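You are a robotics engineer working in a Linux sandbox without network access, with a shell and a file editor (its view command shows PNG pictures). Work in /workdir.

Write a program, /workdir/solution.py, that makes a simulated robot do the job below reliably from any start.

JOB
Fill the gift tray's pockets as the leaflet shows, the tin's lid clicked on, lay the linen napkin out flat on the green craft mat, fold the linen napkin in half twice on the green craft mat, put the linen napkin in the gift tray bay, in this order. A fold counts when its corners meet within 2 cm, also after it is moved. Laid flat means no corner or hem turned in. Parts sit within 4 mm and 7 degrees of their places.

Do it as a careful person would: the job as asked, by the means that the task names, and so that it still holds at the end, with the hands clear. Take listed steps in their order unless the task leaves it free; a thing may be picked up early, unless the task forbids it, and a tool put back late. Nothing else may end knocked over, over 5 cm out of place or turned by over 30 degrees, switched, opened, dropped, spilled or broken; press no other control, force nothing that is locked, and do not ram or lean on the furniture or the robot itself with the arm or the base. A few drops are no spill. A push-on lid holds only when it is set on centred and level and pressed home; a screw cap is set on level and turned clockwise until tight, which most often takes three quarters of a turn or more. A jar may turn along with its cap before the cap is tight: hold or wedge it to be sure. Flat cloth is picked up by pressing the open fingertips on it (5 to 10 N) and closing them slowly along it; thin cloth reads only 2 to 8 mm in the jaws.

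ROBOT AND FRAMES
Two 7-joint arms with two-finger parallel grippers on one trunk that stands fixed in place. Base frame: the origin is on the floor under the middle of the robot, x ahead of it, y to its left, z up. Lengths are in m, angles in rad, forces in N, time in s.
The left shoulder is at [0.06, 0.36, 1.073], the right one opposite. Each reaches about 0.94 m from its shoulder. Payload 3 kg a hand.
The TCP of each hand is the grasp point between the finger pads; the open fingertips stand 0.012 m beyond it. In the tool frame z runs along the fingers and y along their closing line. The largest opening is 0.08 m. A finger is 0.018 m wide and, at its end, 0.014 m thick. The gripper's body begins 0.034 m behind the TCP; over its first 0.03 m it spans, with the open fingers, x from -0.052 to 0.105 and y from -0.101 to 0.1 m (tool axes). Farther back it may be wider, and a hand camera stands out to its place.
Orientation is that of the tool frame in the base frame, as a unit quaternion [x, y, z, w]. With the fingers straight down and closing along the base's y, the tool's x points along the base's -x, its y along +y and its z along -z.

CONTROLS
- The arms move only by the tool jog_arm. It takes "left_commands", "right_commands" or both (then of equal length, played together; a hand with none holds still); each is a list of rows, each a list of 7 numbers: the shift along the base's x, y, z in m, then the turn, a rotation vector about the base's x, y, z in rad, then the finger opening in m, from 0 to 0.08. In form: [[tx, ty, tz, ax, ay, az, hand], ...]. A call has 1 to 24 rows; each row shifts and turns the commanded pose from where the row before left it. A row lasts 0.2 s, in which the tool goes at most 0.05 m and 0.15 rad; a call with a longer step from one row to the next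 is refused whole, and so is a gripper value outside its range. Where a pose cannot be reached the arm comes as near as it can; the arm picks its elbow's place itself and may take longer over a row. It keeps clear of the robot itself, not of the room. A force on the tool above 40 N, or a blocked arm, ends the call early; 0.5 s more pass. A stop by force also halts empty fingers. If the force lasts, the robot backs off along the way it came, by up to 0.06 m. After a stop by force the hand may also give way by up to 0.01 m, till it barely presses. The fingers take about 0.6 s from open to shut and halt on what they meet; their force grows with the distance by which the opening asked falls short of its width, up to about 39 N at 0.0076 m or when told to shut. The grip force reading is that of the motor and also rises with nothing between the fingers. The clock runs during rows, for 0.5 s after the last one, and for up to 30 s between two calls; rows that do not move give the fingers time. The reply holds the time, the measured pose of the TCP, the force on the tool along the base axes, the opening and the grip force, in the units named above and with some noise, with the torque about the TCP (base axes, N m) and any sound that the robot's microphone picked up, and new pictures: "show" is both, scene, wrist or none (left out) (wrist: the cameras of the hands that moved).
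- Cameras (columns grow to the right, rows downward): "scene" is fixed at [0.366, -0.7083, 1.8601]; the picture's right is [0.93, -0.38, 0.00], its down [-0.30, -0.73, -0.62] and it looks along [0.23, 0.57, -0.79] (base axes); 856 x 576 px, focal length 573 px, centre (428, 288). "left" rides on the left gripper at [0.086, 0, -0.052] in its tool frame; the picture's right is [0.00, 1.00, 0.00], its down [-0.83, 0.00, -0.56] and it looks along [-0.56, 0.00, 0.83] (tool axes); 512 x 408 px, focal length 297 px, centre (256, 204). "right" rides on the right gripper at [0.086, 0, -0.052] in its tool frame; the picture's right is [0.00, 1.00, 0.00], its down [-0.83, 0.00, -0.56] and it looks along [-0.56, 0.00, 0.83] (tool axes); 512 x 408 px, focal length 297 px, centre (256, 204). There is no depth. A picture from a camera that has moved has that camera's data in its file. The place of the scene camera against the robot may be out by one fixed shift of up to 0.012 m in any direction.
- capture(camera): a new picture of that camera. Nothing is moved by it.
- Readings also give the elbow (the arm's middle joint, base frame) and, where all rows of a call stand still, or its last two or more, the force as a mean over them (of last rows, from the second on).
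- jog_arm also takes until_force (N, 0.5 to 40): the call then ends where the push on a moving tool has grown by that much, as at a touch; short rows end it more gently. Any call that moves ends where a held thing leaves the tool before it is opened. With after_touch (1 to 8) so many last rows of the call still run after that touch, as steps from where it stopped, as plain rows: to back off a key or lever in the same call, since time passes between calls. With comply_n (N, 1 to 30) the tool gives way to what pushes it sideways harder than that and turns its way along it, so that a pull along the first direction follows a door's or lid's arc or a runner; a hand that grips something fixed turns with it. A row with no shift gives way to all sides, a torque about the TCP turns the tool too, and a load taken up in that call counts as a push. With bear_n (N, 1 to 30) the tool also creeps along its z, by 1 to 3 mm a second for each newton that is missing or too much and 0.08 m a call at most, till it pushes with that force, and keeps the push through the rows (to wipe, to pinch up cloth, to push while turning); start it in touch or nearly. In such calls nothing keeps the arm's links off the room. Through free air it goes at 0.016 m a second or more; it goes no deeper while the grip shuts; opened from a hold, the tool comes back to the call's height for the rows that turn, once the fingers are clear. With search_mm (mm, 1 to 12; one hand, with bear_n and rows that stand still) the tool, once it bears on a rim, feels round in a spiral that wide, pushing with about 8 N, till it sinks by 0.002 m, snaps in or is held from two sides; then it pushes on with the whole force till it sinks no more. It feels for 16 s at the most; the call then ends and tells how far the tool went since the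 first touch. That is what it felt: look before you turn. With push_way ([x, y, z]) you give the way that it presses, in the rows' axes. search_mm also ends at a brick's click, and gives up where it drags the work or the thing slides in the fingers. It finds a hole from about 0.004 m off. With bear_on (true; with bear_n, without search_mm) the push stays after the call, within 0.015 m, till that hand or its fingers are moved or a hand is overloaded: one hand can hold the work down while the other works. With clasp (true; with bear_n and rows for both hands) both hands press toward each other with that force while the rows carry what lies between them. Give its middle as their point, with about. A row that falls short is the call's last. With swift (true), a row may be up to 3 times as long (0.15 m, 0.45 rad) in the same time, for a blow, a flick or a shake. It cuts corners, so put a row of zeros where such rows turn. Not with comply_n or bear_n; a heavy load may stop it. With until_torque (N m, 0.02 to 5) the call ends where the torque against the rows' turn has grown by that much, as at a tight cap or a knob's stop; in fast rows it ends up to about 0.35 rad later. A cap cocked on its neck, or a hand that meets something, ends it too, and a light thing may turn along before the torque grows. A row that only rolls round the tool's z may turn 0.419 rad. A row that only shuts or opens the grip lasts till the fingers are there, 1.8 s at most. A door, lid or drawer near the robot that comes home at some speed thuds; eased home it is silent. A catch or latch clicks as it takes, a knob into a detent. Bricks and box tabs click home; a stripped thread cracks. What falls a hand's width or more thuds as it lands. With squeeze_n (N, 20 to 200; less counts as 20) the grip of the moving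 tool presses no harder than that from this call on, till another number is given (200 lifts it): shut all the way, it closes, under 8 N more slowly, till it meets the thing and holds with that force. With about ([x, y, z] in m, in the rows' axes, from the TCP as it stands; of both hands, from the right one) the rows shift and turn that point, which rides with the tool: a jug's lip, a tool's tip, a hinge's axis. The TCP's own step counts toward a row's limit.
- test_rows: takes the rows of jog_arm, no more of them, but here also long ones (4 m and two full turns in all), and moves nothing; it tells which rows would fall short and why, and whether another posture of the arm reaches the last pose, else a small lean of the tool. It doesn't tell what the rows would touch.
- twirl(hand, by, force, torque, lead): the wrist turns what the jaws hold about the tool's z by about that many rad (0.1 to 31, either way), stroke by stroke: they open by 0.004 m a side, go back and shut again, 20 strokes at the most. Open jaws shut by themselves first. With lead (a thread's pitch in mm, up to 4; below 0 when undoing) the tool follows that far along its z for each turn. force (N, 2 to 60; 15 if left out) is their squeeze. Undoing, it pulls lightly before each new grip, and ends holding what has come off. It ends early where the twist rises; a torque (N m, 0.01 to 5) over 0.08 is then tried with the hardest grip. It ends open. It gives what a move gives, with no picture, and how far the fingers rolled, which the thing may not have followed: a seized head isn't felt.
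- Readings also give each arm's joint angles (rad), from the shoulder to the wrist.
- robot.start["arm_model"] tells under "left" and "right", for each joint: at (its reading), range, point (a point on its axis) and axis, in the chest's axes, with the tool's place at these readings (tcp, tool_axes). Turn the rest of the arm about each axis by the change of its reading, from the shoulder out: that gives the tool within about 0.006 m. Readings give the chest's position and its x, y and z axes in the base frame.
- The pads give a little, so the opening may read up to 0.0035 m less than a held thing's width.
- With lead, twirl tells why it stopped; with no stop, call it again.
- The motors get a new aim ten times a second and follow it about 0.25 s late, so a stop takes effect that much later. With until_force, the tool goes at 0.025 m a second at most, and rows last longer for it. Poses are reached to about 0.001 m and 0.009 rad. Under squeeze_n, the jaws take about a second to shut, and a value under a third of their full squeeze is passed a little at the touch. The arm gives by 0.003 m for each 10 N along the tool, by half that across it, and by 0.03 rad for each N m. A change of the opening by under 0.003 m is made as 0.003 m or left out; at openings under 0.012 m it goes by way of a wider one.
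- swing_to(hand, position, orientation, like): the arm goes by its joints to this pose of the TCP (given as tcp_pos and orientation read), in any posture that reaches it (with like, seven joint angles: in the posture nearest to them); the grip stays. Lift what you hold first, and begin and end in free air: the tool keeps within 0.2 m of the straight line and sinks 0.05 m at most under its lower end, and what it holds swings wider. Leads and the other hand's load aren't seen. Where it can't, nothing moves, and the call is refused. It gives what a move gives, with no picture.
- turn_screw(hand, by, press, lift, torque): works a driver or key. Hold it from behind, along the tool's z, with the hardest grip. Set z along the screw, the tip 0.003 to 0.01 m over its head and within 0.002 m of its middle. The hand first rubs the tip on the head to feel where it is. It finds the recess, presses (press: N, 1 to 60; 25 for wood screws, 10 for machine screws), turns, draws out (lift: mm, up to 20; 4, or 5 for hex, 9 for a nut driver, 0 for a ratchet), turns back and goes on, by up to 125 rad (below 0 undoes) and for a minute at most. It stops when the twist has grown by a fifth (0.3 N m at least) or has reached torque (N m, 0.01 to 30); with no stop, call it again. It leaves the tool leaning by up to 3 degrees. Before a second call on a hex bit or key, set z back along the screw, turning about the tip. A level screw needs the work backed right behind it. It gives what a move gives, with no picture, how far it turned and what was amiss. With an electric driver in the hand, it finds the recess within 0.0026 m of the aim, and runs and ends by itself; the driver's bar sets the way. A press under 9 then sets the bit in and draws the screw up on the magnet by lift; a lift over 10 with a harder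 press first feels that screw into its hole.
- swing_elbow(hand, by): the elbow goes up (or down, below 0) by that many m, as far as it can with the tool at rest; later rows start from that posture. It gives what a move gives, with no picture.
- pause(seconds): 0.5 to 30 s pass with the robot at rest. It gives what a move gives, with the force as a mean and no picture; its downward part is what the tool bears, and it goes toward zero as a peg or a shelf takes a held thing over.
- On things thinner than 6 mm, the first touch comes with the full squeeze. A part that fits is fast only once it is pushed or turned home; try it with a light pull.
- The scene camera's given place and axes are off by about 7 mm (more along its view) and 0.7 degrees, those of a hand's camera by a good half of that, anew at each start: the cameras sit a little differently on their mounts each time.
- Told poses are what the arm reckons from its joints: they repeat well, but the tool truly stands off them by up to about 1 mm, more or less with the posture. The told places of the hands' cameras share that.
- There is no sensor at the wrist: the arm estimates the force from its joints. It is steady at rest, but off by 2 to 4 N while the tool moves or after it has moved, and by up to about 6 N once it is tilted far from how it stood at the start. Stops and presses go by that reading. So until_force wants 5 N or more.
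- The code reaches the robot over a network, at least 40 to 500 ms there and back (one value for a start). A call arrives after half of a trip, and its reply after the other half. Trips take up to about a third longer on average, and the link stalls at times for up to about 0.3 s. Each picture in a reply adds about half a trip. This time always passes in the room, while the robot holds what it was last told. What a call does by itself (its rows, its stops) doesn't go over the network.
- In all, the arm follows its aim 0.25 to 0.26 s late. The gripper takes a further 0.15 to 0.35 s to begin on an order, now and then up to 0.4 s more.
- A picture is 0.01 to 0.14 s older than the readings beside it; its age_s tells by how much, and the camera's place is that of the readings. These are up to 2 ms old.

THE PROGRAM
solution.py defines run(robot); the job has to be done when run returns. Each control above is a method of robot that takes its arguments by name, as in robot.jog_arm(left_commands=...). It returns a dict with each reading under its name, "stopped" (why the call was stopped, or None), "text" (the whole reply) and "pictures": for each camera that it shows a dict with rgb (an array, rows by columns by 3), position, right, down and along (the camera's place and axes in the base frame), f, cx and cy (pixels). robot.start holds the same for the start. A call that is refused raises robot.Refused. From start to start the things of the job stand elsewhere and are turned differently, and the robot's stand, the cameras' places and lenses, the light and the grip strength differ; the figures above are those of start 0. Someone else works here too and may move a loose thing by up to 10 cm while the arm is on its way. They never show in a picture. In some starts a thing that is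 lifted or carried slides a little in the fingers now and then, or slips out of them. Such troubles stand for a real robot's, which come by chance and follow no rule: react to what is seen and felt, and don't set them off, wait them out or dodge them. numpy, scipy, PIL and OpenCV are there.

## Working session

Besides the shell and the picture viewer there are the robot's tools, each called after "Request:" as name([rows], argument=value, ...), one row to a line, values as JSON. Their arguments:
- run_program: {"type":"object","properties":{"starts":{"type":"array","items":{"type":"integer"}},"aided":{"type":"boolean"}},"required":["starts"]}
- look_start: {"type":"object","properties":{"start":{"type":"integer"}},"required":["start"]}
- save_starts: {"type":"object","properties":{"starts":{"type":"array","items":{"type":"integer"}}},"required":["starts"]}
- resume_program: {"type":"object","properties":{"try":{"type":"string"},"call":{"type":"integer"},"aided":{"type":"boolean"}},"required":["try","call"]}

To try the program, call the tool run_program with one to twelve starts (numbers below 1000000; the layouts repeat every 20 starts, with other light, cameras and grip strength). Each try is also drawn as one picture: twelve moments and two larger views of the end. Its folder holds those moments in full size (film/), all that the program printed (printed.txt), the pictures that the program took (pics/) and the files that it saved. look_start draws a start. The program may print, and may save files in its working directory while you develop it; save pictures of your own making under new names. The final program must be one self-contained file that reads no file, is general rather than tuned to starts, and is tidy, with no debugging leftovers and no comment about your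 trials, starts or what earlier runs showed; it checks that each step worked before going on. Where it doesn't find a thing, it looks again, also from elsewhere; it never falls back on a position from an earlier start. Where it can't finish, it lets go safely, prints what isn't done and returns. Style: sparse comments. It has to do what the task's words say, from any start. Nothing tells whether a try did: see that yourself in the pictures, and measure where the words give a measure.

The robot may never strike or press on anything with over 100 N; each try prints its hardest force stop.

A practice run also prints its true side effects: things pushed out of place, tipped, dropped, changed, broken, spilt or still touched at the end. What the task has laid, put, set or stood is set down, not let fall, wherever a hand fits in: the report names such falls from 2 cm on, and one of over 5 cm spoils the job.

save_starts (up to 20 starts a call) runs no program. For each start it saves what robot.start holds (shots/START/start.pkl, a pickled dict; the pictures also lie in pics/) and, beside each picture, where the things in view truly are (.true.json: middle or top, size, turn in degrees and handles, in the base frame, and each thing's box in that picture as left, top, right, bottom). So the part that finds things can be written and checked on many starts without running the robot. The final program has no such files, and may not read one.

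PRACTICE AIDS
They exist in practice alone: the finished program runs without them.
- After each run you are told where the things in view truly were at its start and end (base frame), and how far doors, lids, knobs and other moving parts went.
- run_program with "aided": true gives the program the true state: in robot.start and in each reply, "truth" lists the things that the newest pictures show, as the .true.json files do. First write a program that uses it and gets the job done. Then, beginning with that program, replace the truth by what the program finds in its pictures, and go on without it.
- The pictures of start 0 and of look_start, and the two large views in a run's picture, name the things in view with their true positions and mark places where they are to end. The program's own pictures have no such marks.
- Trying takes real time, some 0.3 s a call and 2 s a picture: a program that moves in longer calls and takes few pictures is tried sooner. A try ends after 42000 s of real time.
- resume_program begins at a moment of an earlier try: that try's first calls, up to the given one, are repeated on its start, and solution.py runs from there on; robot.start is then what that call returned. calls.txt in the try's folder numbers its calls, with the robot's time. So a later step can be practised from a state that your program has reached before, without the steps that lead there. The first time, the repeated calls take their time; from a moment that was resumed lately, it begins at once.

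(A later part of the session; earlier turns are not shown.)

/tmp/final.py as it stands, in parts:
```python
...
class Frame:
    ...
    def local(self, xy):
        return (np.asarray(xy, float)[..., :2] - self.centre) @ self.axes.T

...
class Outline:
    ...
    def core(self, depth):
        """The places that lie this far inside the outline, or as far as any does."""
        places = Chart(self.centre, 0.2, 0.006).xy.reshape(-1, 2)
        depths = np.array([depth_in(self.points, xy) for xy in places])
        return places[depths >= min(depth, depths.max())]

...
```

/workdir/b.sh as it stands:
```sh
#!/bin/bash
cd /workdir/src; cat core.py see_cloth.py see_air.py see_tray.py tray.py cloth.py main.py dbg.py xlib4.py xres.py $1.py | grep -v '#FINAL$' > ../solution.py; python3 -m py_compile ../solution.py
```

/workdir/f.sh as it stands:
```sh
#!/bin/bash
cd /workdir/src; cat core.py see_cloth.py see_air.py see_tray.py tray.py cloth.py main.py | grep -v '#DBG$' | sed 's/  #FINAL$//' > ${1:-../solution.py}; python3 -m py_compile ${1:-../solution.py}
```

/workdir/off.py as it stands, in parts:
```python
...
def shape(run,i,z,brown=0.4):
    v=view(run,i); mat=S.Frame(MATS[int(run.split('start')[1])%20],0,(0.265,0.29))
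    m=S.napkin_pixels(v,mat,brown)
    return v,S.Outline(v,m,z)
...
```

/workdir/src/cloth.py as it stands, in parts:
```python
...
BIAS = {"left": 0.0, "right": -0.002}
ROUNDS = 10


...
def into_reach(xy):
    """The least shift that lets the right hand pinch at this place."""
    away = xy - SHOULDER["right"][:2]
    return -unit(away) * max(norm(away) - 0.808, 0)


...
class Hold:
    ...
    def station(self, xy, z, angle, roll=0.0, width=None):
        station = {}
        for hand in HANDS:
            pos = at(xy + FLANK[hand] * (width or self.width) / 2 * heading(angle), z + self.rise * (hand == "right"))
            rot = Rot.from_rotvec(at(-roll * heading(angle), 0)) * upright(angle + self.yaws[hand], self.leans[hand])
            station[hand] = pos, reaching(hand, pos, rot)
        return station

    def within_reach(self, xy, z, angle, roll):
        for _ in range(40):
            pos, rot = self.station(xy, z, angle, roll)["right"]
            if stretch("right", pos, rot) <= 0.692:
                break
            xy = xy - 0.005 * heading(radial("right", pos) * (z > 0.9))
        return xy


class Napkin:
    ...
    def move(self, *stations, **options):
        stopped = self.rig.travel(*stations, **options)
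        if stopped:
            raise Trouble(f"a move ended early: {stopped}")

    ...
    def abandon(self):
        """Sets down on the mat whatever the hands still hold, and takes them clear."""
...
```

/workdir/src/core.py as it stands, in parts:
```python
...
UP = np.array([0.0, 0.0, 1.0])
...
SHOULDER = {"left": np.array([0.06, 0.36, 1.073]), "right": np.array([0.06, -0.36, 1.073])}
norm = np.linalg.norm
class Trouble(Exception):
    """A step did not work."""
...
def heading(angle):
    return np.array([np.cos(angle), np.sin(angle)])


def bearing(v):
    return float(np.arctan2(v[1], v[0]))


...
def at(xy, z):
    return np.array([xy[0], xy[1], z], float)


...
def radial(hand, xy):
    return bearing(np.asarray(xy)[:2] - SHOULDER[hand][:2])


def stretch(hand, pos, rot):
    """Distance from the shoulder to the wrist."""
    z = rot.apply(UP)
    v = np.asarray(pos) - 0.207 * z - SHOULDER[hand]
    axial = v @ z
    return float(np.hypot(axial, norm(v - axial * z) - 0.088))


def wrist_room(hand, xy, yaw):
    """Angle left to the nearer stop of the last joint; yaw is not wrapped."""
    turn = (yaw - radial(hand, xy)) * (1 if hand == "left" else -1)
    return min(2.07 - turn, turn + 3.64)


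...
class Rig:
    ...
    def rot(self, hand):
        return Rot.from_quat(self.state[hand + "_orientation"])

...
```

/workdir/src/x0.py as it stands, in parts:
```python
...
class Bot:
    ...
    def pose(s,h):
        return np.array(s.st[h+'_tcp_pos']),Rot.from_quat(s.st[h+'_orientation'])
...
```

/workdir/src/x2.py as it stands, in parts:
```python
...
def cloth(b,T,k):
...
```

```bash
cd /workdir; cat src/cloth.py | sed -n 360,680p; cat src/main.py; cat t_bend.py; cat src/x32.py
```

```text
        if found is None or norm(found[0][:2] - self.spot) > 0.16 or not 0.11 < top - found[0][2] < 0.485:
            raise Trouble("no tip of the napkin hangs free")
        return found

    def hand_over(self, hand, comb=False):
        """The hand takes the lowest tip of what the other one holds, which then lets go."""
        rig, holder = self.rig, OTHER[hand]
        tag("tip " + hand)  #DBG
        if time.time() - _T0 > V["wall"]: raise SystemError("wall")  #DBG
        if rig.rot(hand).apply(UP)[2] < -0.85:
            self.move(*rig.route(hand, at(self.spot + [0, FLANK[hand] * 0.36], 1.12), FACING[hand] + FLANK[hand] * (np.pi - 0.2), -0.35, OPEN))
        for attempt in range(4):
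            turn = attempt % 2 * (0.4 if hand == "right" else 0.28)
            self.move({holder: (at(self.spot, HIGHEST[holder]), aslant(FACING[holder] - turn, np.radians(-30)))}, pace=0.025)
            self.check(holder)
            if comb and not attempt:
                self.comb(hand, *self.lowest_tip(hand))
            tip, way = self.lowest_tip(hand)
            self.bites.append(self.take(hand, tip + UP * (0.016 + 0.005 * (hand == "right") + 0.009 * attempt), way, 0.075))
            if self.bites[-1]:
                break
        self.check(hand)
        self.level(at(self.spot, 1.33), np.clip(norm(rig.pos("left") - rig.pos("right")), 0.12, 0.22), {h: aslant(FACING[h], np.radians(-50)) for h in HANDS})
        self.check(hand)
        self.move({holder: (None, None, 0.05)}, {holder: (at(self.spot + [0, FLANK[holder] * 0.24], 1.3),)})

    def second_corner(self, thickest):
        """The right hand takes the higher of the two corners that hang beside the left hand's. Tells the yaw that untwists the hem."""
        rig, top = self.rig, at(self.spot, 1.41)
        tag("B")  #DBG
        self.move(*rig.route("left", top, 1.5, 0.0), pace=0.025)
        yaws, bites, depth = list(np.radians([-65, -130, -195, 5, 70])), [], 0.017
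        for attempt in range(10):
            if not yaws or attempt > 7 + len(bites) or len(bites) > 2 or np.count_nonzero(bites) > 1:
                break
            yaw = yaws.pop(0)
            self.move(*rig.route("left", top, yaw, 0.0), {"rows": 8})
            self.check("left")
            found = outer_corner([self.sight("right", turn, top[2] - drop, top[2] - 0.19, 0.18) for turn, drop in ((0, 0.22), (-0.42, 0.32), (0.42, 0.32))])
            dbg_corner(rig, yaw, found)  #DBG
            if found is None or not 0.23 < top[2] - found[0][2] < 0.303:
                continue
            tip, hem, side = found
            inward = bearing(top - tip)
            way = bearing(hem) + np.clip(wrap(inward - bearing(hem)), -0.6, 0.6)
            turn = wrap(FACING["right"] - side * 0.3 - way)
            way = np.clip(FACING["right"] + wrap(way - FACING["right"]), *SWEEP["right"])
            if abs(wrap(way - bearing(hem))) > 0.9 or abs(wrap(way - inward)) > 1.15:
                yaws.insert(0, np.clip(wrap(yaw + turn + 1.2) - 1.2, -3.9, 1.5))
                continue
            bites.append(self.take("right", tip + depth * unit(hem + unit(top - tip)), way, 0.03, side, thickest))
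            if self.holds("right"):
                wound = wrap(side * (yaw - inward) - 1.9) + 1.9
                log("WOUND", side, np.degrees(wound))  #DBG
                return SQUARE + 2 * np.pi * round((yaw - side * wound - inward) / (2 * np.pi))
            yaws.insert(0, yaw)
            depth = 0.013 if bites[-1] else depth + 0.005
        return None

    def taut_width(self):
        """Draws the hands apart till the hem pulls at them. Tells how far apart they hold it without a pull."""
        rig, pulls = self.rig, []
        while len(pulls) < 7 and (not pulls or pulls[-1] < min(pulls) + 3):
            self.move({h: (rig.aim[h][0] + [0, FLANK[h] * 0.003, 0],) for h in HANDS}, {"rows": 2})
            pulls.append((rig.force("right") - rig.force("left"))[1] / 2)
        log("PULLS", np.array(pulls), norm(rig.aim["left"][0] - rig.aim["right"][0]))  #DBG
        return norm(rig.aim["left"][0] - rig.aim["right"][0]) - 0.008

    def unfurl(self):
        """Ends with the napkin hanging open from two neighbouring corners."""
        rig = self.rig
        for swap, spare in enumerate((0.00007, 0.00017, 0.00027, 0.002)):
            self.hand_over("right")
            self.hand_over("left", comb=self.dog_ear is not None and not swap)
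            yaw = self.second_corner(self.one_layer + spare) if rig.width("left") < self.one_layer + 0.00025 + spare * swap else None
            if yaw is not None:
                break
            self.move(*rig.route("left", at(self.spot, 1.41), 1.5, 0.0))
        else:
            raise Trouble("no second corner came free")
        tag("lay")  #DBG
        yaw = float(np.clip(yaw, radial("left", self.place.world([0, SIDE])) - 3.45, 1.5))
        log("untwist", np.degrees(yaw))  #DBG
        self.move(*rig.route("left", rig.pos("left") - UP * 0.02, yaw, 0.0))
        yaws, lean = {"left": yaw, "right": radial("right", self.place.centre) - 1.96}, np.radians(-15)
        self.level(at(self.spot + [0, 0.03], 1.2), 0.272, {h: upright(yaws[h], lean) for h in HANDS})
        self.check(*HANDS)
        hold = Hold(rig, self.taut_width(), (lean, lean))
        hold.yaws = {h: yaws[h] - SQUARE for h in HANDS}
        return hold

    def lay(self, hold):
        """Draws the napkin out on the mat toward the robot, brushing its lower hem back first."""
        end = self.place.world([0.032, SIDE / 2 + 0.002])
        run = min(self.mat.half[0] - 0.075 - self.mat.local(end)[0], 0.42)
        self.draw(hold, end, self.mat.yaw + SQUARE - 0.04,
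                  [(run, 0.355), (run - 0.01, 0.332), (run - 0.05, 0.312), (run - 0.09, 0.288), (0.16, 0.14), (0.035, 0.045), (0, 0.026)])
        self.rig.look("left"); self.rig.look("right")  #DBG
        self.drop(*HANDS)
        self.stage = "spread"
        self.park()

    def smooth(self, shape, middle, stretched):
        """Both hands press beside two opposite corners and draw them apart, till the napkin is square about this middle."""
        tag("S")  #DBG
        presses, goals, diagonal = [], {}, self.mat.yaw + np.pi / 4
        for hand, k in (("right", 0), ("left", 2)):
            inward, least = unit(shape.quad[k - 2] - shape.quad[k]), max(0.036, 2 * min(shape.blunt[k], 0.025) + 0.02)
            inset = next((d for d in np.arange(least, 0.1, 0.004) if depth_in(shape.points, shape.quad[k] + inward * d) > 0.017), 0.1)
            presses.append(Pinch(hand, shape.quad[k] + inward * inset, diagonal, 0.012))
            goal = middle + FLANK[hand] * ((SIDE + stretched) / 2 ** 0.5 - inset) * heading(diagonal)
            goals[hand] = stance(hand, goal, diagonal, lean=presses[-1].pose[2] if presses[-1].pose else 0.0)
        if None in goals.values():
            raise Trouble("the napkin is out of reach")
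        self.hover(presses, 0.04)
        self.move({p.hand: p.pose[:2] for p in presses} | {"pace": 0.005}, {h: goal[:2] for h, goal in goals.items()} | {"pace": 0.008, "rows": 5},
                  {h: (goal[0] + UP * 0.06,) for h, goal in goals.items()} | {"pace": 0.02})
        self.park()

    def tug(self, shape):
        """The left hand draws the other two corners outward, one after the other."""
        tag("I")  #DBG
        for corner in shape.quad[1::2]:
            out = corner - shape.quad.mean(0)
            xy, by = corner - 0.025 * unit(out), 0.004 + np.clip(SIDE / 2 ** 0.5 - norm(out), 0, 0.014)
            self.shove(xy, radial("left", xy), [(xy + by * unit(out), 0.0)], MAT, 0.012, near_lean(xy))

    def onto_mat(self, middle):
        local = self.place.local(middle) - SIDE / 2
        return (np.clip(local, -0.002, [0.05, 0.03]) - local) @ self.place.axes

    def toward_right_hand(self, middle):
        return into_reach(middle - (SIDE / 2 - 0.016) * self.place.axes[1])

    def even_out(self, shift_of):
        """Smooths the napkin till it lies flat and square, and needs no further shift."""
        stretched = 0.0
        for attempt, (least, bluntest) in enumerate(((0.8, 0.04), (0.9, 0.04), (0.93, 0.015), (0.945, 0.011), (np.inf, 0))):
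            tag("o")  #DBG
            shape, slack = self.survey(self.place.world([0.17, 0.19])), min(0.0012 * attempt, 0.0035)
            spread, middle, sides = shape.area / SIDE ** 2, shape.quad[::2].mean(0), (0.324 - 2 * slack, 0.342)
            self.dog_ear = int(np.argmax(shape.blunt)) if spread > 0.93 and 0.0095 < shape.blunt.max() < 0.035 else None
            in_place = norm(shift_of(middle)) < 0.005 and abs(shape.turn - self.mat.yaw) < 0.03
            square = abs(shape.skew) < 0.007 + 4 * slack and min(shape.sides[:2] + shape.sides[2:]) / 2 > 0.3235
            if in_place and square and shape.is_oblong(sides, sides, 0.0058 + slack + self.leeway, 0.0058 + slack / 2 + self.leeway):
                return shape
            if spread < least or shape.blunt.max() > bluntest:
                break
            if attempt % 2 and in_place and shape.skew < 0.008 and shape.blunt.max() < 0.015:
                self.tug(shape)
            else:
                stretched += np.clip(0.35 * shape.skew, -0.003, 0.003) * (attempt > 0)
                self.smooth(shape, middle + shift_of(middle), stretched)
        raise Trouble("the napkin does not lie flat")

    def flatten(self, shape, by_top):
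        """Lays the napkin flat on the mat, then brings its right hem within the right hand's reach."""
        tag("grab")  #DBG
        self.grab(shape, by_top)
        self.lay(self.unfurl())
        shape = self.even_out(self.onto_mat)
        return self.even_out(self.toward_right_hand) if norm(self.toward_right_hand(shape.quad.mean(0))) > 0.005 else shape

    # ------------------------------------------------------------ folding

    def drape(self, hold, end, path, roll=0.0):
        """Lays the doubled cloth down behind the hands and lets its crease tip over."""
        rig, way = self.rig, -heading(self.mat.yaw)
        self.draw(hold, end, self.mat.yaw + SQUARE, path, 0.03, roll)
        rig.look("left")  #DBG
        rig.travel({h: (rig.aim[h][0] + at(way * 0.012, 0.002), None, 0.03) for h in HANDS} | {"rows": 4})
        rig.travel({h: self.lifted(h, 0.012, way * 0.04) for h in HANDS} | {"pace": 0.015},
                   {h: self.lifted(h, 0.1, way * 0.04 + [0, FLANK[h] * 0.02]) for h in HANDS})
        self.park()

    def expect(self, shape, length, width, dent, blunt):
        dbg_gaps(shape.is_oblong(length, width, dent, blunt))  #DBG
        if dbg_lenient(): return shape  #DBG
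        if not shape.is_oblong(length, width, dent, blunt):
            raise Trouble("the napkin's corners do not meet")
        return shape

    def first_fold(self, shape):
        """Both hands lift the napkin by the middles of its side hems."""
        tag("F1")  #DBG
        ends = {"right": shape.quad[:2].mean(0), "left": shape.quad[2:].mean(0)}
        line = unit(ends["left"] - ends["right"])
        pinches = [side_pinch(h, ends[h] - FLANK[h] * line * INSET - BIAS[h] * across(line), -FLANK[h] * line, BITE) for h in HANDS]
        self.pinch(*pinches, above=0.04)
        self.check(*HANDS)
        self.stage = "folded"
        end = self.place.world([max(0.022, 0.445 - self.place.centre[0]), 0.162])
        self.drape(Hold(self.rig, leans=[p.pose[2] for p in pinches]), end, [(0.192, 0.172), (0.147, 0.122), (0.075, 0.075), (0.025, 0.03), (0, 0.007)])
        tag("o1")  #DBG
        return self.expect(self.survey(end + [0.06, 0], 0.38, MAT + 0.003), (0.161, 0.174), (0.326, 0.346), 0.0072, 0.0095)

    def turn_strip(self, shape):
        """Turns the strip on the mat till it points at the robot, its crease to the right."""
        tag("R")  #DBG
        angle = bearing(shape.quad[2:].mean(0) - shape.quad[:2].mean(0)) - SQUARE
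        turn, end = wrap(self.mat.yaw + SQUARE - angle), np.array([0.17, 0.135])
        while end[1] > 0.088 and norm(self.place.world(end - [0, 0.068]) - SHOULDER["right"][:2]) > 0.77:
            end[1] -= 0.005
        end = self.place.world(end) + into_reach(self.place.world(end - [0, 0.068]))
        self.shove(shape.quad.mean(0), angle, [(self.place.world([0.185, 0.19]), 0.3 * turn), (self.place.world([0.185, 0.17]), 0.7 * turn), (end, turn)], MAT)
        tag("o1b")  #DBG
        return self.expect(self.survey(end, 0.38, MAT + 0.003), (0.324, 0.348), (0.16, 0.176), 0.009, 0.011)

    def arch(self, shape):
        """The right hand lifts the strip by its crease, so that both layers stand as one arch, whose open side the left hand takes."""
        rig, line = self.rig, across(heading(shape.turn))
        pinch = side_pinch("right", shape.quad[:2].mean(0) + INSET * line + 0.0015 * heading(shape.turn), line, BITE, MAT - 0.0013, np.radians(22))
        yaw, goal = easy_yaw("left", shape.centre, bearing(-line), 2 * np.pi), at(pinch.xy + 0.136 * line, MAT + 0.042)
        log("ARCH skew", np.degrees(pinch.yaw - bearing(line)), pinch.pose and np.degrees(pinch.pose[2]), self.place.local(pinch.xy))  #DBG
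        self.move(*rig.route("left", goal + at(0.072 * line, 0.048), yaw, np.radians(36), 0.075))
        self.pinch(pinch, above=0.04)
        self.check("right")
        top = pinch.pose[0] + at(0.0195 * line, 0.089)
        self.move({"right": (top, reaching("right", top, upright(pinch.yaw, np.radians(8))))}, pace=0.015)
        for deeper in (0, 0.012, 0.024):
            bite = goal - at(deeper * line, 0.4 * deeper)
            rig.look("left"); rig.look("right")  #DBG
            self.move({"left": (None, None, 0.075)}, {"left": (goal + at(0.04 * line, 0.01),)}, {"left": (bite,), "pace": 0.015}) if deeper else self.move({"left": (goal + at(0.04 * line, 0.01),)}, {"left": (bite,), "pace": 0.015})
            rig.look("left")  #DBG
            rig.play({"left": closing(0.075, 8)}, squeeze_n=200)
            rig.look("left"); print("w%d/%d" % (rig.width("left") * 1e4, rig.width("right") * 1e4), end=" ")  #DBG
            if rig.width("left") >= 0.0027 or not self.holds("right"):
                break
        self.check(*HANDS)
        if rig.width("left") < 0.0027 or max(map(rig.width, HANDS)) > 0.0049:
            raise Trouble("the hands do not hold both layers evenly")
        return {"left": yaw, "right": pinch.yaw}

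    def second_fold(self, shape):
        """Swings the arch level about the right hand and drapes it."""
        tag("F2")  #DBG
        rig, yaws = self.rig, self.arch(shape)
        leans, pivot, span = np.radians([16.4, 27.6]), rig.pos("right"), rig.pos("left") - rig.pos("right")
        swing = Rot.from_rotvec(at(heading(shape.turn) * np.radians(19.6), 0))
        places = pivot + UP * 0.02 + swing.apply(span - 0.002 * unit(span)), pivot + UP * 0.02
        self.move({h: (pos, reaching(h, pos, upright(yaws[h], lean))) for h, pos, lean in zip(HANDS, places, leans)} | {"rows": 5}, {"rows": 2})
        end = self.place.world([max(0.045, 0.46 - self.place.centre[0]), max(self.place.local(shape.centre)[1], 0.1)])
        self.drape(Hold(rig, leans=leans, rise=places[1][2] - places[0][2]), end,
                   [(0.22, 0.175), (0.19, 0.14), (0.1, 0.08), (0.04, 0.045), (0, 0.028)], np.radians(25))
        tag("o2")  #DBG
        shape = self.survey(end + [0.065, 0], 0.28, MAT + 0.005)
        return self.expect(shape, (0.16, 0.177), (0.16, 0.177), 0.008, 0.0095)

    # ------------------------------------------------------------ stowing

    def line_up(self, shape, goal):
        """Slides the packet along the mat and sets it square to the tray."""
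        tag("U")  #DBG
        middle, turn = shape.quad.mean(0), wrap(self.tray.yaw - shape.turn)
        self.shove(middle + 0.025 * heading(shape.turn), shape.turn,
                   [(middle + t * (goal - middle) + 0.025 * heading(self.tray.yaw), t * turn) for t in (0.4, 0.7, 1)], MAT + 0.002)
        tag("o2b")  #DBG
        return self.expect(self.survey(goal, 0.28, MAT + 0.005), (0.159, 0.179), (0.159, 0.179), 0.0095, 0.011)

    def stow(self, shape):
        """Takes the packet by its closed corner and draws it over the rim into the bay."""
        tag("refind")  #DBG
        self.move(*self.rig.route("left", at(self.place.world([0.15, 0.35]), 1.05), 0.0))
        self.packer.refind_tray()
        self.park()
        rig, way, goal, inner = self.rig, -unit(self.tray.axes.sum(0)), self.bay.world([0.012, 0]), 0.035
        shape = self.line_up(shape, goal - way * 0.335)
        tag("T")  #DBG
        bite = inner + 0.012
        pinch = Pinch("left", shape.quad[0] + way * (bite / 2 - inner), bearing(way) + SQUARE, bite, -way * (bite - 0.008) / 2, MAT + 0.002)
        self.pinch(pinch, above=0.06)
        self.check("left")
        start, end = rig.pos("left")[:2], goal + way * (norm(shape.quad[0] - shape.quad.mean(0)) - inner + 0.01)
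        self.move({"left": (at(start + way * 0.02, 0.795), upright(pinch.yaw))}, {"left": (at(end - way * 0.04, 0.795),)},
                  {"left": (at(end, RIM + TIPS + 0.004),)}, pace=0.015)
        rig.look("left")  #DBG
        rig.travel({"left": (None, None, 0.04), "rows": 4})
        rig.travel({"left": (at(end + way * 0.015, 0.8),), "pace": 0.01}, {"left": (at(end + way * 0.015, 0.88),)})

    def centre_in_bay(self):
        """Slides the packet off the rim where it rests on it."""
        for attempt in range(4):
            tag("o3")  #DBG
            shape = self.survey(self.bay.centre, 0.3, MAT + 0.008)
            off, turn = self.bay.local(shape.quad.mean(0)), wrap(self.bay.yaw - shape.turn)
            log("BAY", off, np.degrees(turn), self.bay.half - np.abs(self.bay.local(shape.points)).max(0))  #DBG
            if self.bay.holds(shape.points, 0.003).all():
                return self.expect(shape, (0.157, 0.183), (0.157, 0.183), 0.011, 0.014)
            if attempt == 3 or norm(off) > 0.08:
                raise Trouble("the napkin does not lie in the bay")
            tag("C"); print("C", end=" ")  #DBG
            press = np.clip(off, -0.03, 0.03)
            self.shove(self.bay.world(press), self.bay.yaw - SQUARE - turn / 2, [(self.bay.world(np.clip(press - off, -0.03, 0.03)), turn)], MAT + 0.005)

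    def work(self):
        """Does the job from the opening out to the stowing, and over again where a step fails."""
        self.park()
        self.find_mat()
        guess = self.tray.world([0.21, 0.065])
        for attempt in range(ROUNDS):
            if time.time() - _T0 > V["wall"]: raise Trouble("wall")  #DBG
            tag("o0"); print("|", end=" ")  #DBG
            self.leeway = 0.0006 * min(attempt, 4)
            shape, guess = self.survey(guess), self.place.world([0.17, 0.19])
            try:
                shape = self.flatten(shape, self.stage == "heaped" and attempt % 2 == 0)
                self.stow(self.second_fold(self.turn_strip(self.first_fold(shape))))
                self.centre_in_bay()
                if dbg_again(self): continue  #DBG
                return
            except SETBACKS as trouble:
                dbg_trouble(trouble)  #DBG
                print(f"Starting over with the napkin: {trouble}")  #FINAL
                self.abandon()
        raise Trouble("every round with the napkin failed")


# ---------------------------------------------------------------- the job

def persist(step, times=3):
    for left in reversed(range(times)):
        try:
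            return step()
        except SETBACKS as trouble:
            if not left:
                raise
            print(f"Trying again: {trouble}")


def run(robot):
    rig = Rig(robot)
    packer = Packer(rig)
    napkin = Napkin(rig, packer)
    try:
        tag("prep")  #DBG
        persist(packer.prepare)
        if V["fill"]:  #DBG
         persist(packer.fill, 2)  #DBG
        persist(packer.fill, 2)  #FINAL
        tag("mat"); print("filled", end=" ")  #DBG
        napkin.work()
        print("Done: the tray is filled and the folded napkin lies in its bay.")  #FINAL
    except SETBACKS as trouble:
        log(traceback.format_exc())  #DBG
        undone = [f"seating the {part.name}" for part in PARTS if part not in packer.seated]
        undone += ["clicking the lid on"] * (not packer.clicked) + ["laying out, folding and stowing the napkin"]
        print(f"Stopped: {trouble}. Not done: {', '.join(undone)}.")
        with contextlib.suppress(Trouble):
            if napkin.place is None:
                packer.set_back()
            else:
                napkin.abandon()
from off import *
from scipy.spatial.transform import Rotation as Rot
def bend(hand,pos,rot):
    z=rot.apply(S.UP); v=np.asarray(pos)-0.207*z-S.SHOULDER[hand]; a=v@z; r=np.linalg.norm(v-a*z)-0.088; s=np.hypot(a,r)
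    return np.arctan2(r,a)-np.arccos(min((0.0476+s*s)/(0.7856*s),1))-0.212
def hold(width,leans,yaws,rise=0):
    h=S.Hold.__new__(S.Hold); h.angle=S.SQUARE; h.width=width; h.rise=rise; h.leans=dict(zip(S.HANDS,leans)); h.yaws={k:y-S.SQUARE for k,y in zip(S.HANDS,yaws)}; return h
def show(name,h,end,path,roll=0):
    o=[]
    for i,(d,z) in enumerate(path):
        tr=roll*min(i/2,1); xy0=end+[d,0]; xy=h.within_reach(xy0,S.TOUCH+z,S.SQUARE,tr); p,r=h.station(xy,S.TOUCH+z,S.SQUARE,tr)['right']
        o.append('%.2f(%d%s)'%(bend('right',p,r),np.degrees(np.arccos(-r.apply(S.UP)[2])),'' if np.allclose(xy,xy0) else ',-%d'%(1000*np.linalg.norm(xy-xy0))))
    print('  ',name,' '.join(o))
if __name__=='__main__':
  for k in (3,10,13,0,8,11,14,5):
    M=np.array(MATS[k]); pl=M+0.012-[0.2625,0.287]
    while np.linalg.norm(pl+[0,.335]-[.06,.36])<0.29 or pl[0]<0.33: pl[0]+=0.005
    print(k,pl)
    end=pl+[0.032,0.1695]; run=min(0.2625-0.075-(end-M)[0],0.42)
    show('lay',hold(0.3,np.radians([-15,-15]),(1.5,S.radial('right',pl)-1.96)),end,[(run, 0.355), (run - 0.01, 0.332), (run - 0.05, 0.312), (run - 0.09, 0.288), (0.16, 0.14), (0.035, 0.045), (0, 0.026)])
    show('F1 ',hold(0.303,(0,0.38*(k==3)),(-1.57,1.57)),pl+[max(0.022,0.445-pl[0]),0.162],[(0.192, 0.172), (0.147, 0.122), (0.075, 0.075), (0.025, 0.03), (0, 0.007)])
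    for ex,ey in ((0.045,0.1),(0.025,0.085)):
        show('F2 ',hold(0.125,np.radians([16.4,27.6]),(-1.57,1.57),0.017),pl+[max(ex,0.46-pl[0]),ey if k in(3,10,13,0) else 0.135],[(0.22, 0.175), (0.19, 0.14), (0.1, 0.08), (0.04, 0.045), (0, 0.028)],np.radians(25))
STATES[125] = dict(rim=[0.415, -0.0809, 0.768, 0.0, 0.0, -0.0015], right=[0.0045, 0.0002, 0.00068, -0.00067, 0.00454, -0.00452], left=[-0.00201, -0.00552, -0.00346, -0.00704, -0.00405, -0.01153], mat=(0.5355, 0.399), place=(0.335, 0.126))
STATES[123] = dict(rim=[0.5644, 0.0691, 0.768, 0, 0, 0], right=[0] * 6, left=[0] * 6, mat=(0.6855, 0.5505), place=(0.435, 0.276))
class Fake:
    def __init__(s, q):
        s.quad = q; s.centre = q.mean(0); s.turn = bearing(q[1] + q[2] - q[0] - q[3])
def resumed(robot):
    nap = resume(robot, 125); nap.packer.brown = 0.38
    shape = nap.outline(View(robot.start['pictures']['left'], nap.rig.mount['left']), MAT + 0.003); log(shape.quad)
    nap.second_fold(shape)
def qs(rig): return np.round(rig.joints('right'), 1).tolist()
def dry(robot):
    rng = np.random.default_rng(int(np.asarray(robot.start['pictures']['left']['rgb']).sum()))
    nap = resume(robot, 123); rig = nap.rig
    nap.holds = lambda h: rig.grip[h] < 0.01
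    rig.width = lambda h: 0.004 if rig.grip[h] < 0.01 else rig.grip[h]
    rig.look = lambda h: None
    nap.survey = lambda *a: (nap.view_from(a[0], a[1]), 1 / 0)
    nap.park(); nap.view_from(np.array([0.58, 0.33]), 0.38)
    for k in range(5):
        if time.time() - _T0 > 800: break
        tag('dry%d' % k)
        try:
            if k % 2 == 0:
                q = np.array([[0.4132, 0.2477], [0.7505, 0.2449], [0.7472, 0.4122], [0.4151, 0.4162]]) + rng.normal(0, 0.003, (4, 2)) + rng.normal(0, 0.003, 2)
                nap.second_fold(Fake(q))
            else:
                rig.travel(*rig.route('left', [0.5, 0.6, 1.1], 0.0))
                pos = np.array([rng.uniform(0.42, 0.6), rng.uniform(0.0, 0.25), rng.uniform(0.9, 1.2)]); yaw = rng.uniform(-3, 3)
                like = [rng.uniform(-1, 2.8), rng.uniform(-1, 1.3), rng.uniform(-2.5, 2.5), 1.5, rng.choice([-1, 1]) * rng.uniform(1.2, 2.8), rng.uniform(-0.5, 1), rng.uniform(-3.5, 2)]
                rig.call('swing_to', hand='right', position=pos.tolist(), orientation=reaching('right', pos, upright(yaw, rng.uniform(-0.5, 0.5))).as_quat().tolist(), like=like); rig.settle('right')
                rig.go('right', grip=0.0)
                raise Trouble('forced')
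        except ZeroDivisionError: print('F2ok', qs(rig), end='; ')
        except Trouble as e:
            log('TROUBLE', e); print('\n  T', str(e)[:40], qs(rig), end=' -> '); n = rig.ncall; nap.abandon(); print(rig.ncall - n, mm(rig.pos('right')), qs(rig))
def run(robot):
    (resumed if 'left_tcp_pos' not in robot.start or robot.start['t'] > 1 else dry)(robot)
run = guarded(run)
```

```bash
cd /workdir; cp src/cloth.py src/cloth_v14.py; cp src/core.py src/core_v14.py
python3 - <<'E'
import re
p='src/core.py'; s=open(p).read()
old=s[s.index("def stretch(hand, pos, rot):"):s.index("def wrist_room")]
new='''def to_wrist(hand, pos, rot):
    """The way from the shoulder to the wrist, along the tool and across it."""
    z = rot.apply(UP)
    v = np.asarray(pos) - 0.207 * z - SHOULDER[hand]
    return np.array([v @ z, norm(np.cross(v, z)) - 0.088])


def stretch(hand, pos, rot):
    return float(norm(to_wrist(hand, pos, rot)))


def wrist_bend(hand, pos, rot):
    """The angle between forearm and tool; near zero the wrist may flip."""
    way = to_wrist(hand, pos, rot)
    return bearing(way) - np.arccos(min((0.0476 + way @ way) / (0.7856 * norm(way)), 1)) - 0.212


'''
s=s.replace(old,new); open(p,'w').write(s)
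p='src/cloth.py'; s=open(p).read()
s=s.replace('''            pos, rot = self.station(xy, z, angle, roll)["right"]
            if stretch("right", pos, rot) <= 0.692:
                break
            xy = xy - 0.005 * heading(radial("right", pos) * (z > 0.9))
''','''            pose = self.station(xy, z, angle, roll)["right"]
            if stretch("right", *pose) <= (0.692 if wrist_bend("right", *pose) > 0.13 else 0.68):
                break
            xy = xy - 0.005 * heading(radial("right", pose[0]) * (z > 0.9))
''')
s=s.replace('''            self.move({"left": (None, None, 0.075)}, {"left": (goal + at(0.04 * line, 0.01),)}, {"left": (bite,), "pace": 0.015}) if deeper else self.move({"left": (goal + at(0.04 * line, 0.01),)}, {"left": (bite,), "pace": 0.015})
''','''            self.move({"left": (None, None, 0.075)}, {"left": (goal + at(0.04 * line, 0.01),)}, {"left": (bite,), "pace": 0.015})
''')
s=s.replace('''max(self.place.local(shape.centre)[1], 0.1)])
''','''max(self.place.local(shape.centre)[1], 0.1)])
        end += 0.6 * into_reach(end)
''')
open(p,'w').write(s)
E
diff src/cloth_v14.py src/cloth.py; cat off.py | head -30; python3 t_bend.py
```

```text
85,86c85,86
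<             pos, rot = self.station(xy, z, angle, roll)["right"]
<             if stretch("right", pos, rot) <= 0.692:
---
>             pose = self.station(xy, z, angle, roll)["right"]
>             if stretch("right", *pose) <= (0.692 if wrist_bend("right", *pose) > 0.13 else 0.68):
88c88
<             xy = xy - 0.005 * heading(radial("right", pos) * (z > 0.9))
---
>             xy = xy - 0.005 * heading(radial("right", pose[0]) * (z > 0.9))
582c582
<             self.move({"left": (None, None, 0.075)}, {"left": (goal + at(0.04 * line, 0.01),)}, {"left": (bite,), "pace": 0.015}) if deeper else self.move({"left": (goal + at(0.04 * line, 0.01),)}, {"left": (bite,), "pace": 0.015})
---
>             self.move({"left": (None, None, 0.075)}, {"left": (goal + at(0.04 * line, 0.01),)}, {"left": (bite,), "pace": 0.015})
601a602
>         end += 0.6 * into_reach(end)
import sys,cv2,json,glob,numpy as np,os
sys.path.insert(0,'/workdir')
import importlib.util
spec=importlib.util.spec_from_file_location('S','/workdir/runs/056_start123/solution.py'); S=importlib.util.module_from_spec(spec); spec.loader.exec_module(S)
MATS={0:(.685,.4),1:(.535,.3),2:(.535,.3),19:(.535,.3),3:(.685,.55),4:(.635,.3),5:(.535,.4),7:(.535,.4),12:(.535,.4),6:(.535,.35),8:(.685,.35),15:(.685,.35),9:(.585,.35),10:(.585,.5),11:(.635,.4),16:(.635,.4),17:(.635,.4),18:(.635,.4),13:(.535,.55),14:(.585,.4)}
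def view(run,i):
    f=glob.glob(f'runs/{run}/pics/{int(i):03d}_*.png')[0]
    j=json.load(open(f[:-4]+'.json')); j['rgb']=cv2.imread(f)[...,::-1].copy()
    return S.View(j)
def shape(run,i,z,brown=0.4):
    v=view(run,i); mat=S.Frame(MATS[int(run.split('start')[1])%20],0,(0.265,0.29))
    m=S.napkin_pixels(v,mat,brown)
    return v,S.Outline(v,m,z)
def desc(s): return 'c %s sides %s dent %.1f blunt %s skew %.1f turn %.1f'%(np.round(s.quad.mean(0),3),np.round(s.sides*1000).astype(int),s.dent*1000,np.round(s.blunt*1000,1),s.skew*1000,np.degrees(s.turn))
def top(run,i,z,half=0.11,step=0.0005,gain=1.5):
    v,s=shape(run,i,z); ch=S.Chart(s.quad.mean(0),half,step)
    im=np.clip(ch.draw(v,v.rgb,z)*gain,0,255).astype(np.uint8)[::-1,:,::-1].copy()
    cv2.putText(im,f'{run[-3:]} {i}',(3,14),0,0.5,(255,255,255),1)
    print(run,i,desc(s)); return im
def sheet(ims,cols,f='v/a.png'):
    while len(ims)%cols: ims.append(np.zeros_like(ims[0]))
    cv2.imwrite(f,np.vstack([np.hstack(ims[i:i+cols]) for i in range(0,len(ims),cols)]))
def calib(run):
    ids=sorted((int(os.path.basename(f).split('_')[0]),os.path.basename(f).split('_')[1][:-4]) for f in glob.glob(f'runs/{run}/pics/*.png'))
    R=[i for i,c in ids if c=='right' and i>0][:6]; L=[i for i,c in ids if c=='left' and i>0][:3]
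    vs=[view(run,i) for i in R]; rim=S.locate_tray(vs[0],None)
    x,share=S.fit(S.POCKETS,vs,rim,S.LEVEL,(12,8,5,3,2,2),np.zeros(6))
    y,share2=S.fit(S.POCKETS,[view(run,i) for i in L],x[:6],np.zeros(6),(12,8,5,3,2,2),np.zeros(6))
    return x[:6],x[6:],y[6:]
def cshape(run,i,z,mount,brown=0.38):
3 [0.4345 0.275 ]
   lay 0.00(71,-130) -0.06(73,-120) -0.05(71,-90) -0.09(71,-60) 0.52(34) 0.85(15) 0.81(14)
   F1  0.49(37) 0.65(26) 0.58(21) 0.43(21) 0.35(21)
   F2  -0.07(69,-19) -0.07(59,-10) 0.20(36) 0.06(36) -0.01(36)
   F2  0.07(60) 0.36(39) 0.13(36) -0.00(36) -0.07(36)
10 [0.3345 0.225 ]
   lay -0.05(73,-20) -0.07(74,-10) 0.36(51) 0.65(37) 1.02(14) 0.64(14) 0.55(14)
   F1  0.85(16) 0.99(6) 0.95(0) 0.80(0) 0.74(0)
   F2  0.46(42) 0.56(30) 0.05(36) -0.08(36) -0.15(36)
   F2  0.60(36) 0.52(30) 0.02(36) -0.11(36) -0.18(36)
13 [0.3345 0.275 ]
   lay 0.08(66,-20) -0.02(70,-9) 0.39(50) 0.63(37) 0.97(17) 0.75(14) 0.66(14)
   F1  0.54(29) 0.74(17) 0.90(5) 0.94(0) 0.87(0)
   F2  0.03(62,-9) 0.18(47) 0.16(36) 0.03(36) -0.03(36)
   F2  0.07(60) 0.36(39) 0.13(36) -0.00(36) -0.07(36)
0 [0.4345 0.125 ]
   lay 0.08(67,-44) 0.05(67,-35) -0.02(69) 0.55(41) 0.99(14) 0.58(14) 0.49(14)
   F1  1.16(0) 0.97(0) 0.76(0) 0.62(0) 0.56(0)
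   F2  0.86(27) 0.43(30) -0.09(36) -0.23(36) -0.31(36)
   F2  0.77(27) 0.37(30) -0.14(36) -0.28(36) -0.36(36)
8 [0.4345 0.075 ]
   lay -0.06(75,-14) 0.08(65,-9) 0.46(46) 0.75(32) 0.90(14) 0.50(14) 0.41(14)
   F1  1.06(0) 0.88(0) 0.69(0) 0.55(0) 0.48(0)
   F2  0.83(27) 0.41(30) -0.11(36) -0.25(36) -0.34(36)
   F2  0.77(27) 0.37(30) -0.14(36) -0.28(36) -0.36(36)
11 [0.3845 0.125 ]
   lay -0.06(74) 0.22(59) 0.60(40) 0.85(28) 0.90(14) 0.51(14) 0.43(14)
   F1  1.13(0) 0.94(0) 0.75(0) 0.61(0) 0.54(0)
   F2  0.85(27) 0.43(30) -0.07(36) -0.20(36) -0.27(36)
   F2  0.85(27) 0.43(30) -0.07(36) -0.20(36) -0.27(36)
14 [0.3345 0.125 ]
   lay 0.60(43) 0.70(37) 0.91(27) 1.05(20) 0.83(14) 0.46(14) 0.38(14)
   F1  1.13(0) 0.94(0) 0.75(0) 0.61(0) 0.54(0)
   F2  0.85(27) 0.43(30) -0.07(36) -0.20(36) -0.27(36)
   F2  0.85(27) 0.43(30) -0.07(36) -0.20(36) -0.27(36)
5 [0.3345 0.125 ]
   lay 0.88(31) 0.92(27) 1.14(19) 1.29(15) 0.83(14) 0.46(14) 0.38(14)
   F1  1.13(0) 0.94(0) 0.75(0) 0.61(0) 0.54(0)
   F2  0.85(27) 0.43(30) -0.07(36) -0.20(36) -0.27(36)
   F2  0.85(27) 0.43(30) -0.07(36) -0.20(36) -0.27(36)
```

```bash
cd /workdir; ./f.sh /tmp/new.py; sed -i "s#'/workdir/runs/056_start123/solution.py'#os.environ.get('SOL','/workdir/runs/056_start123/solution.py')#" off.py
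sed -i 's/for ex,ey in ((0.045,0.1),(0.025,0.085)):/for ex,ey in ((0.045,0.1),):/; s/,pl+\[max(ex,0.46-pl\[0\]),ey if k in(3,10,13,0) else 0.135\],/,(lambda e:e+0.6*S.into_reach(e))(pl+[max(ex,0.46-pl[0]),ey if k in(3,10,13,0) else 0.135]),/' t_bend.py
SOL=/tmp/new.py python3 t_bend.py; python3 - <<'E'
import importlib.util,numpy as np
spec=importlib.util.spec_from_file_location('S','/tmp/new.py'); S=importlib.util.module_from_spec(spec); spec.loader.exec_module(S)
for pl in ([0.4345,0.275],[0.3345,0.275],[0.3345,0.225],[0.4345,0.125]):
    pl=np.array(pl); e=pl+[max(0.045,0.46-pl[0]),0.1]; print(pl,e,0.6*S.into_reach(e))
E
```

```text
3 [0.4345 0.275 ]
   lay 0.16(63,-135) 0.25(57,-130) 0.13(62,-95) 0.13(60,-65) 0.52(34) 0.85(15) 0.81(14)
   F1  0.49(37) 0.65(26) 0.58(21) 0.43(21) 0.35(21)
   F2  0.15(56,-5) 0.31(41) 0.13(36) -0.00(36) -0.07(36)
10 [0.3345 0.225 ]
   lay 0.14(64,-25) 0.23(58,-20) 0.36(51) 0.65(37) 1.02(14) 0.64(14) 0.55(14)
   F1  0.85(16) 0.99(6) 0.95(0) 0.80(0) 0.74(0)
   F2  0.46(42) 0.56(30) 0.05(36) -0.08(36) -0.15(36)
13 [0.3345 0.275 ]
   lay 0.20(61,-25) 0.18(61,-14) 0.39(50) 0.63(37) 0.97(17) 0.75(14) 0.66(14)
   F1  0.54(29) 0.74(17) 0.90(5) 0.94(0) 0.87(0)
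   F2  0.21(53) 0.39(37) 0.11(36) -0.01(36) -0.08(36)
0 [0.4345 0.125 ]
   lay 0.19(61,-49) 0.21(59,-40) 0.18(60,-4) 0.55(41) 0.99(14) 0.58(14) 0.49(14)
   F1  1.16(0) 0.97(0) 0.76(0) 0.62(0) 0.56(0)
   F2  0.86(27) 0.43(30) -0.09(36) -0.23(36) -0.31(36)
8 [0.4345 0.075 ]
   lay 0.24(59,-24) 0.20(59,-14) 0.46(46) 0.75(32) 0.90(14) 0.50(14) 0.41(14)
   F1  1.06(0) 0.88(0) 0.69(0) 0.55(0) 0.48(0)
   F2  0.83(27) 0.41(30) -0.11(36) -0.25(36) -0.34(36)
11 [0.3845 0.125 ]
   lay 0.25(59,-9) 0.22(59) 0.60(40) 0.85(28) 0.90(14) 0.51(14) 0.43(14)
   F1  1.13(0) 0.94(0) 0.75(0) 0.61(0) 0.54(0)
   F2  0.85(27) 0.43(30) -0.07(36) -0.20(36) -0.27(36)
14 [0.3345 0.125 ]
   lay 0.60(43) 0.70(37) 0.91(27) 1.05(20) 0.83(14) 0.46(14) 0.38(14)
   F1  1.13(0) 0.94(0) 0.75(0) 0.61(0) 0.54(0)
   F2  0.85(27) 0.43(30) -0.07(36) -0.20(36) -0.27(36)
5 [0.3345 0.125 ]
   lay 0.88(31) 0.92(27) 1.14(19) 1.29(15) 0.83(14) 0.46(14) 0.38(14)
   F1  1.13(0) 0.94(0) 0.75(0) 0.61(0) 0.54(0)
   F2  0.85(27) 0.43(30) -0.07(36) -0.20(36) -0.27(36)
[0.4345 0.275 ] [0.4795 0.375 ] [-0.0113878 -0.0199524]
[0.3345 0.275 ] [0.46  0.375] [-0.00825851 -0.01517501]
[0.3345 0.225 ] [0.46  0.325] [-0. -0.]
[0.4345 0.125 ] [0.4795 0.225 ] [-0. -0.]
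```

```bash
cd /workdir; for d in runs/056_start*; do echo "== $d  $(tail -1 $d/calls.txt | cut -c1-100)"; grep -c "Starting over" $d/printed.txt; grep -h "Starting over\|Stopped\|Trying" $d/printed.txt | cut -c1-110 | sort | uniq -c; done; nproc
```

```text
== runs/056_start120  271 441.6 s capture
0
== runs/056_start121  306 560.7 s capture
0
== runs/056_start123  1277 2169.6 s jog_arm
10
      4 Starting over with the napkin: a move ended early: fell short
      1 Starting over with the napkin: a move ended early: stopped in row 2 (right hand): the held thing left the tool
      1 Starting over with the napkin: no second corner came free
      3 Starting over with the napkin: the napkin does not lie flat
      1 Starting over with the napkin: the napkin's corners do not meet
      1 Stopped: every round with the napkin failed. Not done: laying out, folding and stowing the napkin.
== runs/056_start124  474 786.6 s capture
1
      1 Starting over with the napkin: the napkin does not lie flat
      1 Trying again: the cup has moved
== runs/056_start125  1893 3447.6 s jog_arm
10
      1 Starting over with the napkin: no second corner came free
      2 Starting over with the napkin: the left hand holds no cloth
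      4 Starting over with the napkin: the napkin does not lie flat
      2 Starting over with the napkin: the napkin's corners do not meet
      1 Starting over with the napkin: the right hand holds no cloth
      1 Stopped: every round with the napkin failed. Not done: laying out, folding and stowing the napkin.
== runs/056_start126  250 435.7 s capture
0
== runs/056_start128  842 1603.4 s capture
3
      1 Starting over with the napkin: the hands do not hold both layers evenly
      2 Starting over with the napkin: the napkin does not lie flat
== runs/056_start129  323 509.7 s capture
0
== runs/056_start130  808 1368.5 s capture
3
      1 Starting over with the napkin: a move ended early: fell short
      1 Starting over with the napkin: no second corner came free
      1 Starting over with the napkin: the napkin does not lie flat
== runs/056_start131  256 460.7 s capture
0
      1 Trying again: the candle has moved
== runs/056_start133  396 654.8 s capture
0
== runs/056_start134  249 416.8 s capture
0
2
```

```bash
cd /workdir; python3 - <<'E'
p='src/cloth.py'; s=open(p).read()
s=s.replace("ROUNDS = 10\n","ROUNDS = 16\nLAST_ROUND_AT = 3400\n")
s=s.replace('''                self.abandon()
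        raise Trouble("every round with the napkin failed")''','''                self.abandon()
            if self.rig.state["t"] > LAST_ROUND_AT:
                break
        raise Trouble("every round with the napkin failed")''')
open(p,'w').write(s)
s=open('src/x32.py').read()
s=s.replace("for k in range(5):","for k in (0, 2, 4):").replace("> 800","> 500")
open('src/x33.py','w').write(s)
E
./b.sh x33; tail -25 src/cloth.py; cat src/xres.py; grep -n '"t"\|\x27t\x27' src/dbg.py src/tray.py src/core.py src/xlib4.py | head
```

```text
            self.shove(self.bay.world(press), self.bay.yaw - SQUARE - turn / 2, [(self.bay.world(np.clip(press - off, -0.03, 0.03)), turn)], MAT + 0.005)

    def work(self):
        """Does the job from the opening out to the stowing, and over again where a step fails."""
        self.park()
        self.find_mat()
        guess = self.tray.world([0.21, 0.065])
        for attempt in range(ROUNDS):
            if time.time() - _T0 > V["wall"]: raise Trouble("wall")  #DBG
            tag("o0"); print("|", end=" ")  #DBG
            self.leeway = 0.0006 * min(attempt, 4)
            shape, guess = self.survey(guess), self.place.world([0.17, 0.19])
            try:
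                shape = self.flatten(shape, self.stage == "heaped" and attempt % 2 == 0)
                self.stow(self.second_fold(self.turn_strip(self.first_fold(shape))))
                self.centre_in_bay()
                if dbg_again(self): continue  #DBG
                return
            except SETBACKS as trouble:
                dbg_trouble(trouble)  #DBG
                print(f"Starting over with the napkin: {trouble}")  #FINAL
                self.abandon()
            if self.rig.state["t"] > LAST_ROUND_AT:
                break
        raise Trouble("every round with the napkin failed")
STATES = {
 24: dict(rim=[0.514,-0.1804,0.768,0,0,0.0009], mat=(0.6375,0.3), place=(0.387,0.024), right=[0.00218,0.00216,-0.00031,0.00153,0.00204,0.00697], left=[0.00432,-0.0032,-0.00031,-0.01012,0.00074,-0.00045]),
 28: dict(rim=[0.5651,-0.1308,0.768,0,0,-0.0016], mat=(0.6855,0.3495), place=(0.435,0.075), right=[0.00157,0.00149,0.00862,0.00381,-0.00082,-0.00082], left=[-0.00285,0.00254,0.00093,-0.00418,0.00215,-0.00632]),
 33: dict(rim=[0.415,0.0696,0.768,0,0,0.0003], mat=(0.537,0.5505), place=(0.333,0.276), right=[-0.0037,-0.0013,-0.0027,0.005,-0.0024,0.0003], left=[0.0009,0.0011,0.0039,-0.0076,0.0043,-0.0076])}
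def resume(robot, k, stage='folded'):
    s = STATES[k]; rig = Rig(robot); rig.mount = {h: np.array(s[h]) for h in HANDS}
    packer = Packer(rig); packer.rim = np.array(s['rim'], float); packer.brown = 0.37
    nap = Napkin(rig, packer); nap.mat = Frame(s['mat'], 0.0, (0.2625, 0.287)); nap.place = Frame(s['place'], 0.0, (0, 0))
    nap.spot = np.array([0.48, np.clip(nap.mat.centre[1] - 0.2, 0.12, 0.17)]); nap.stage = stage
    return napgrep: warning: stray \ before x
grep: warning: stray \ before x
```

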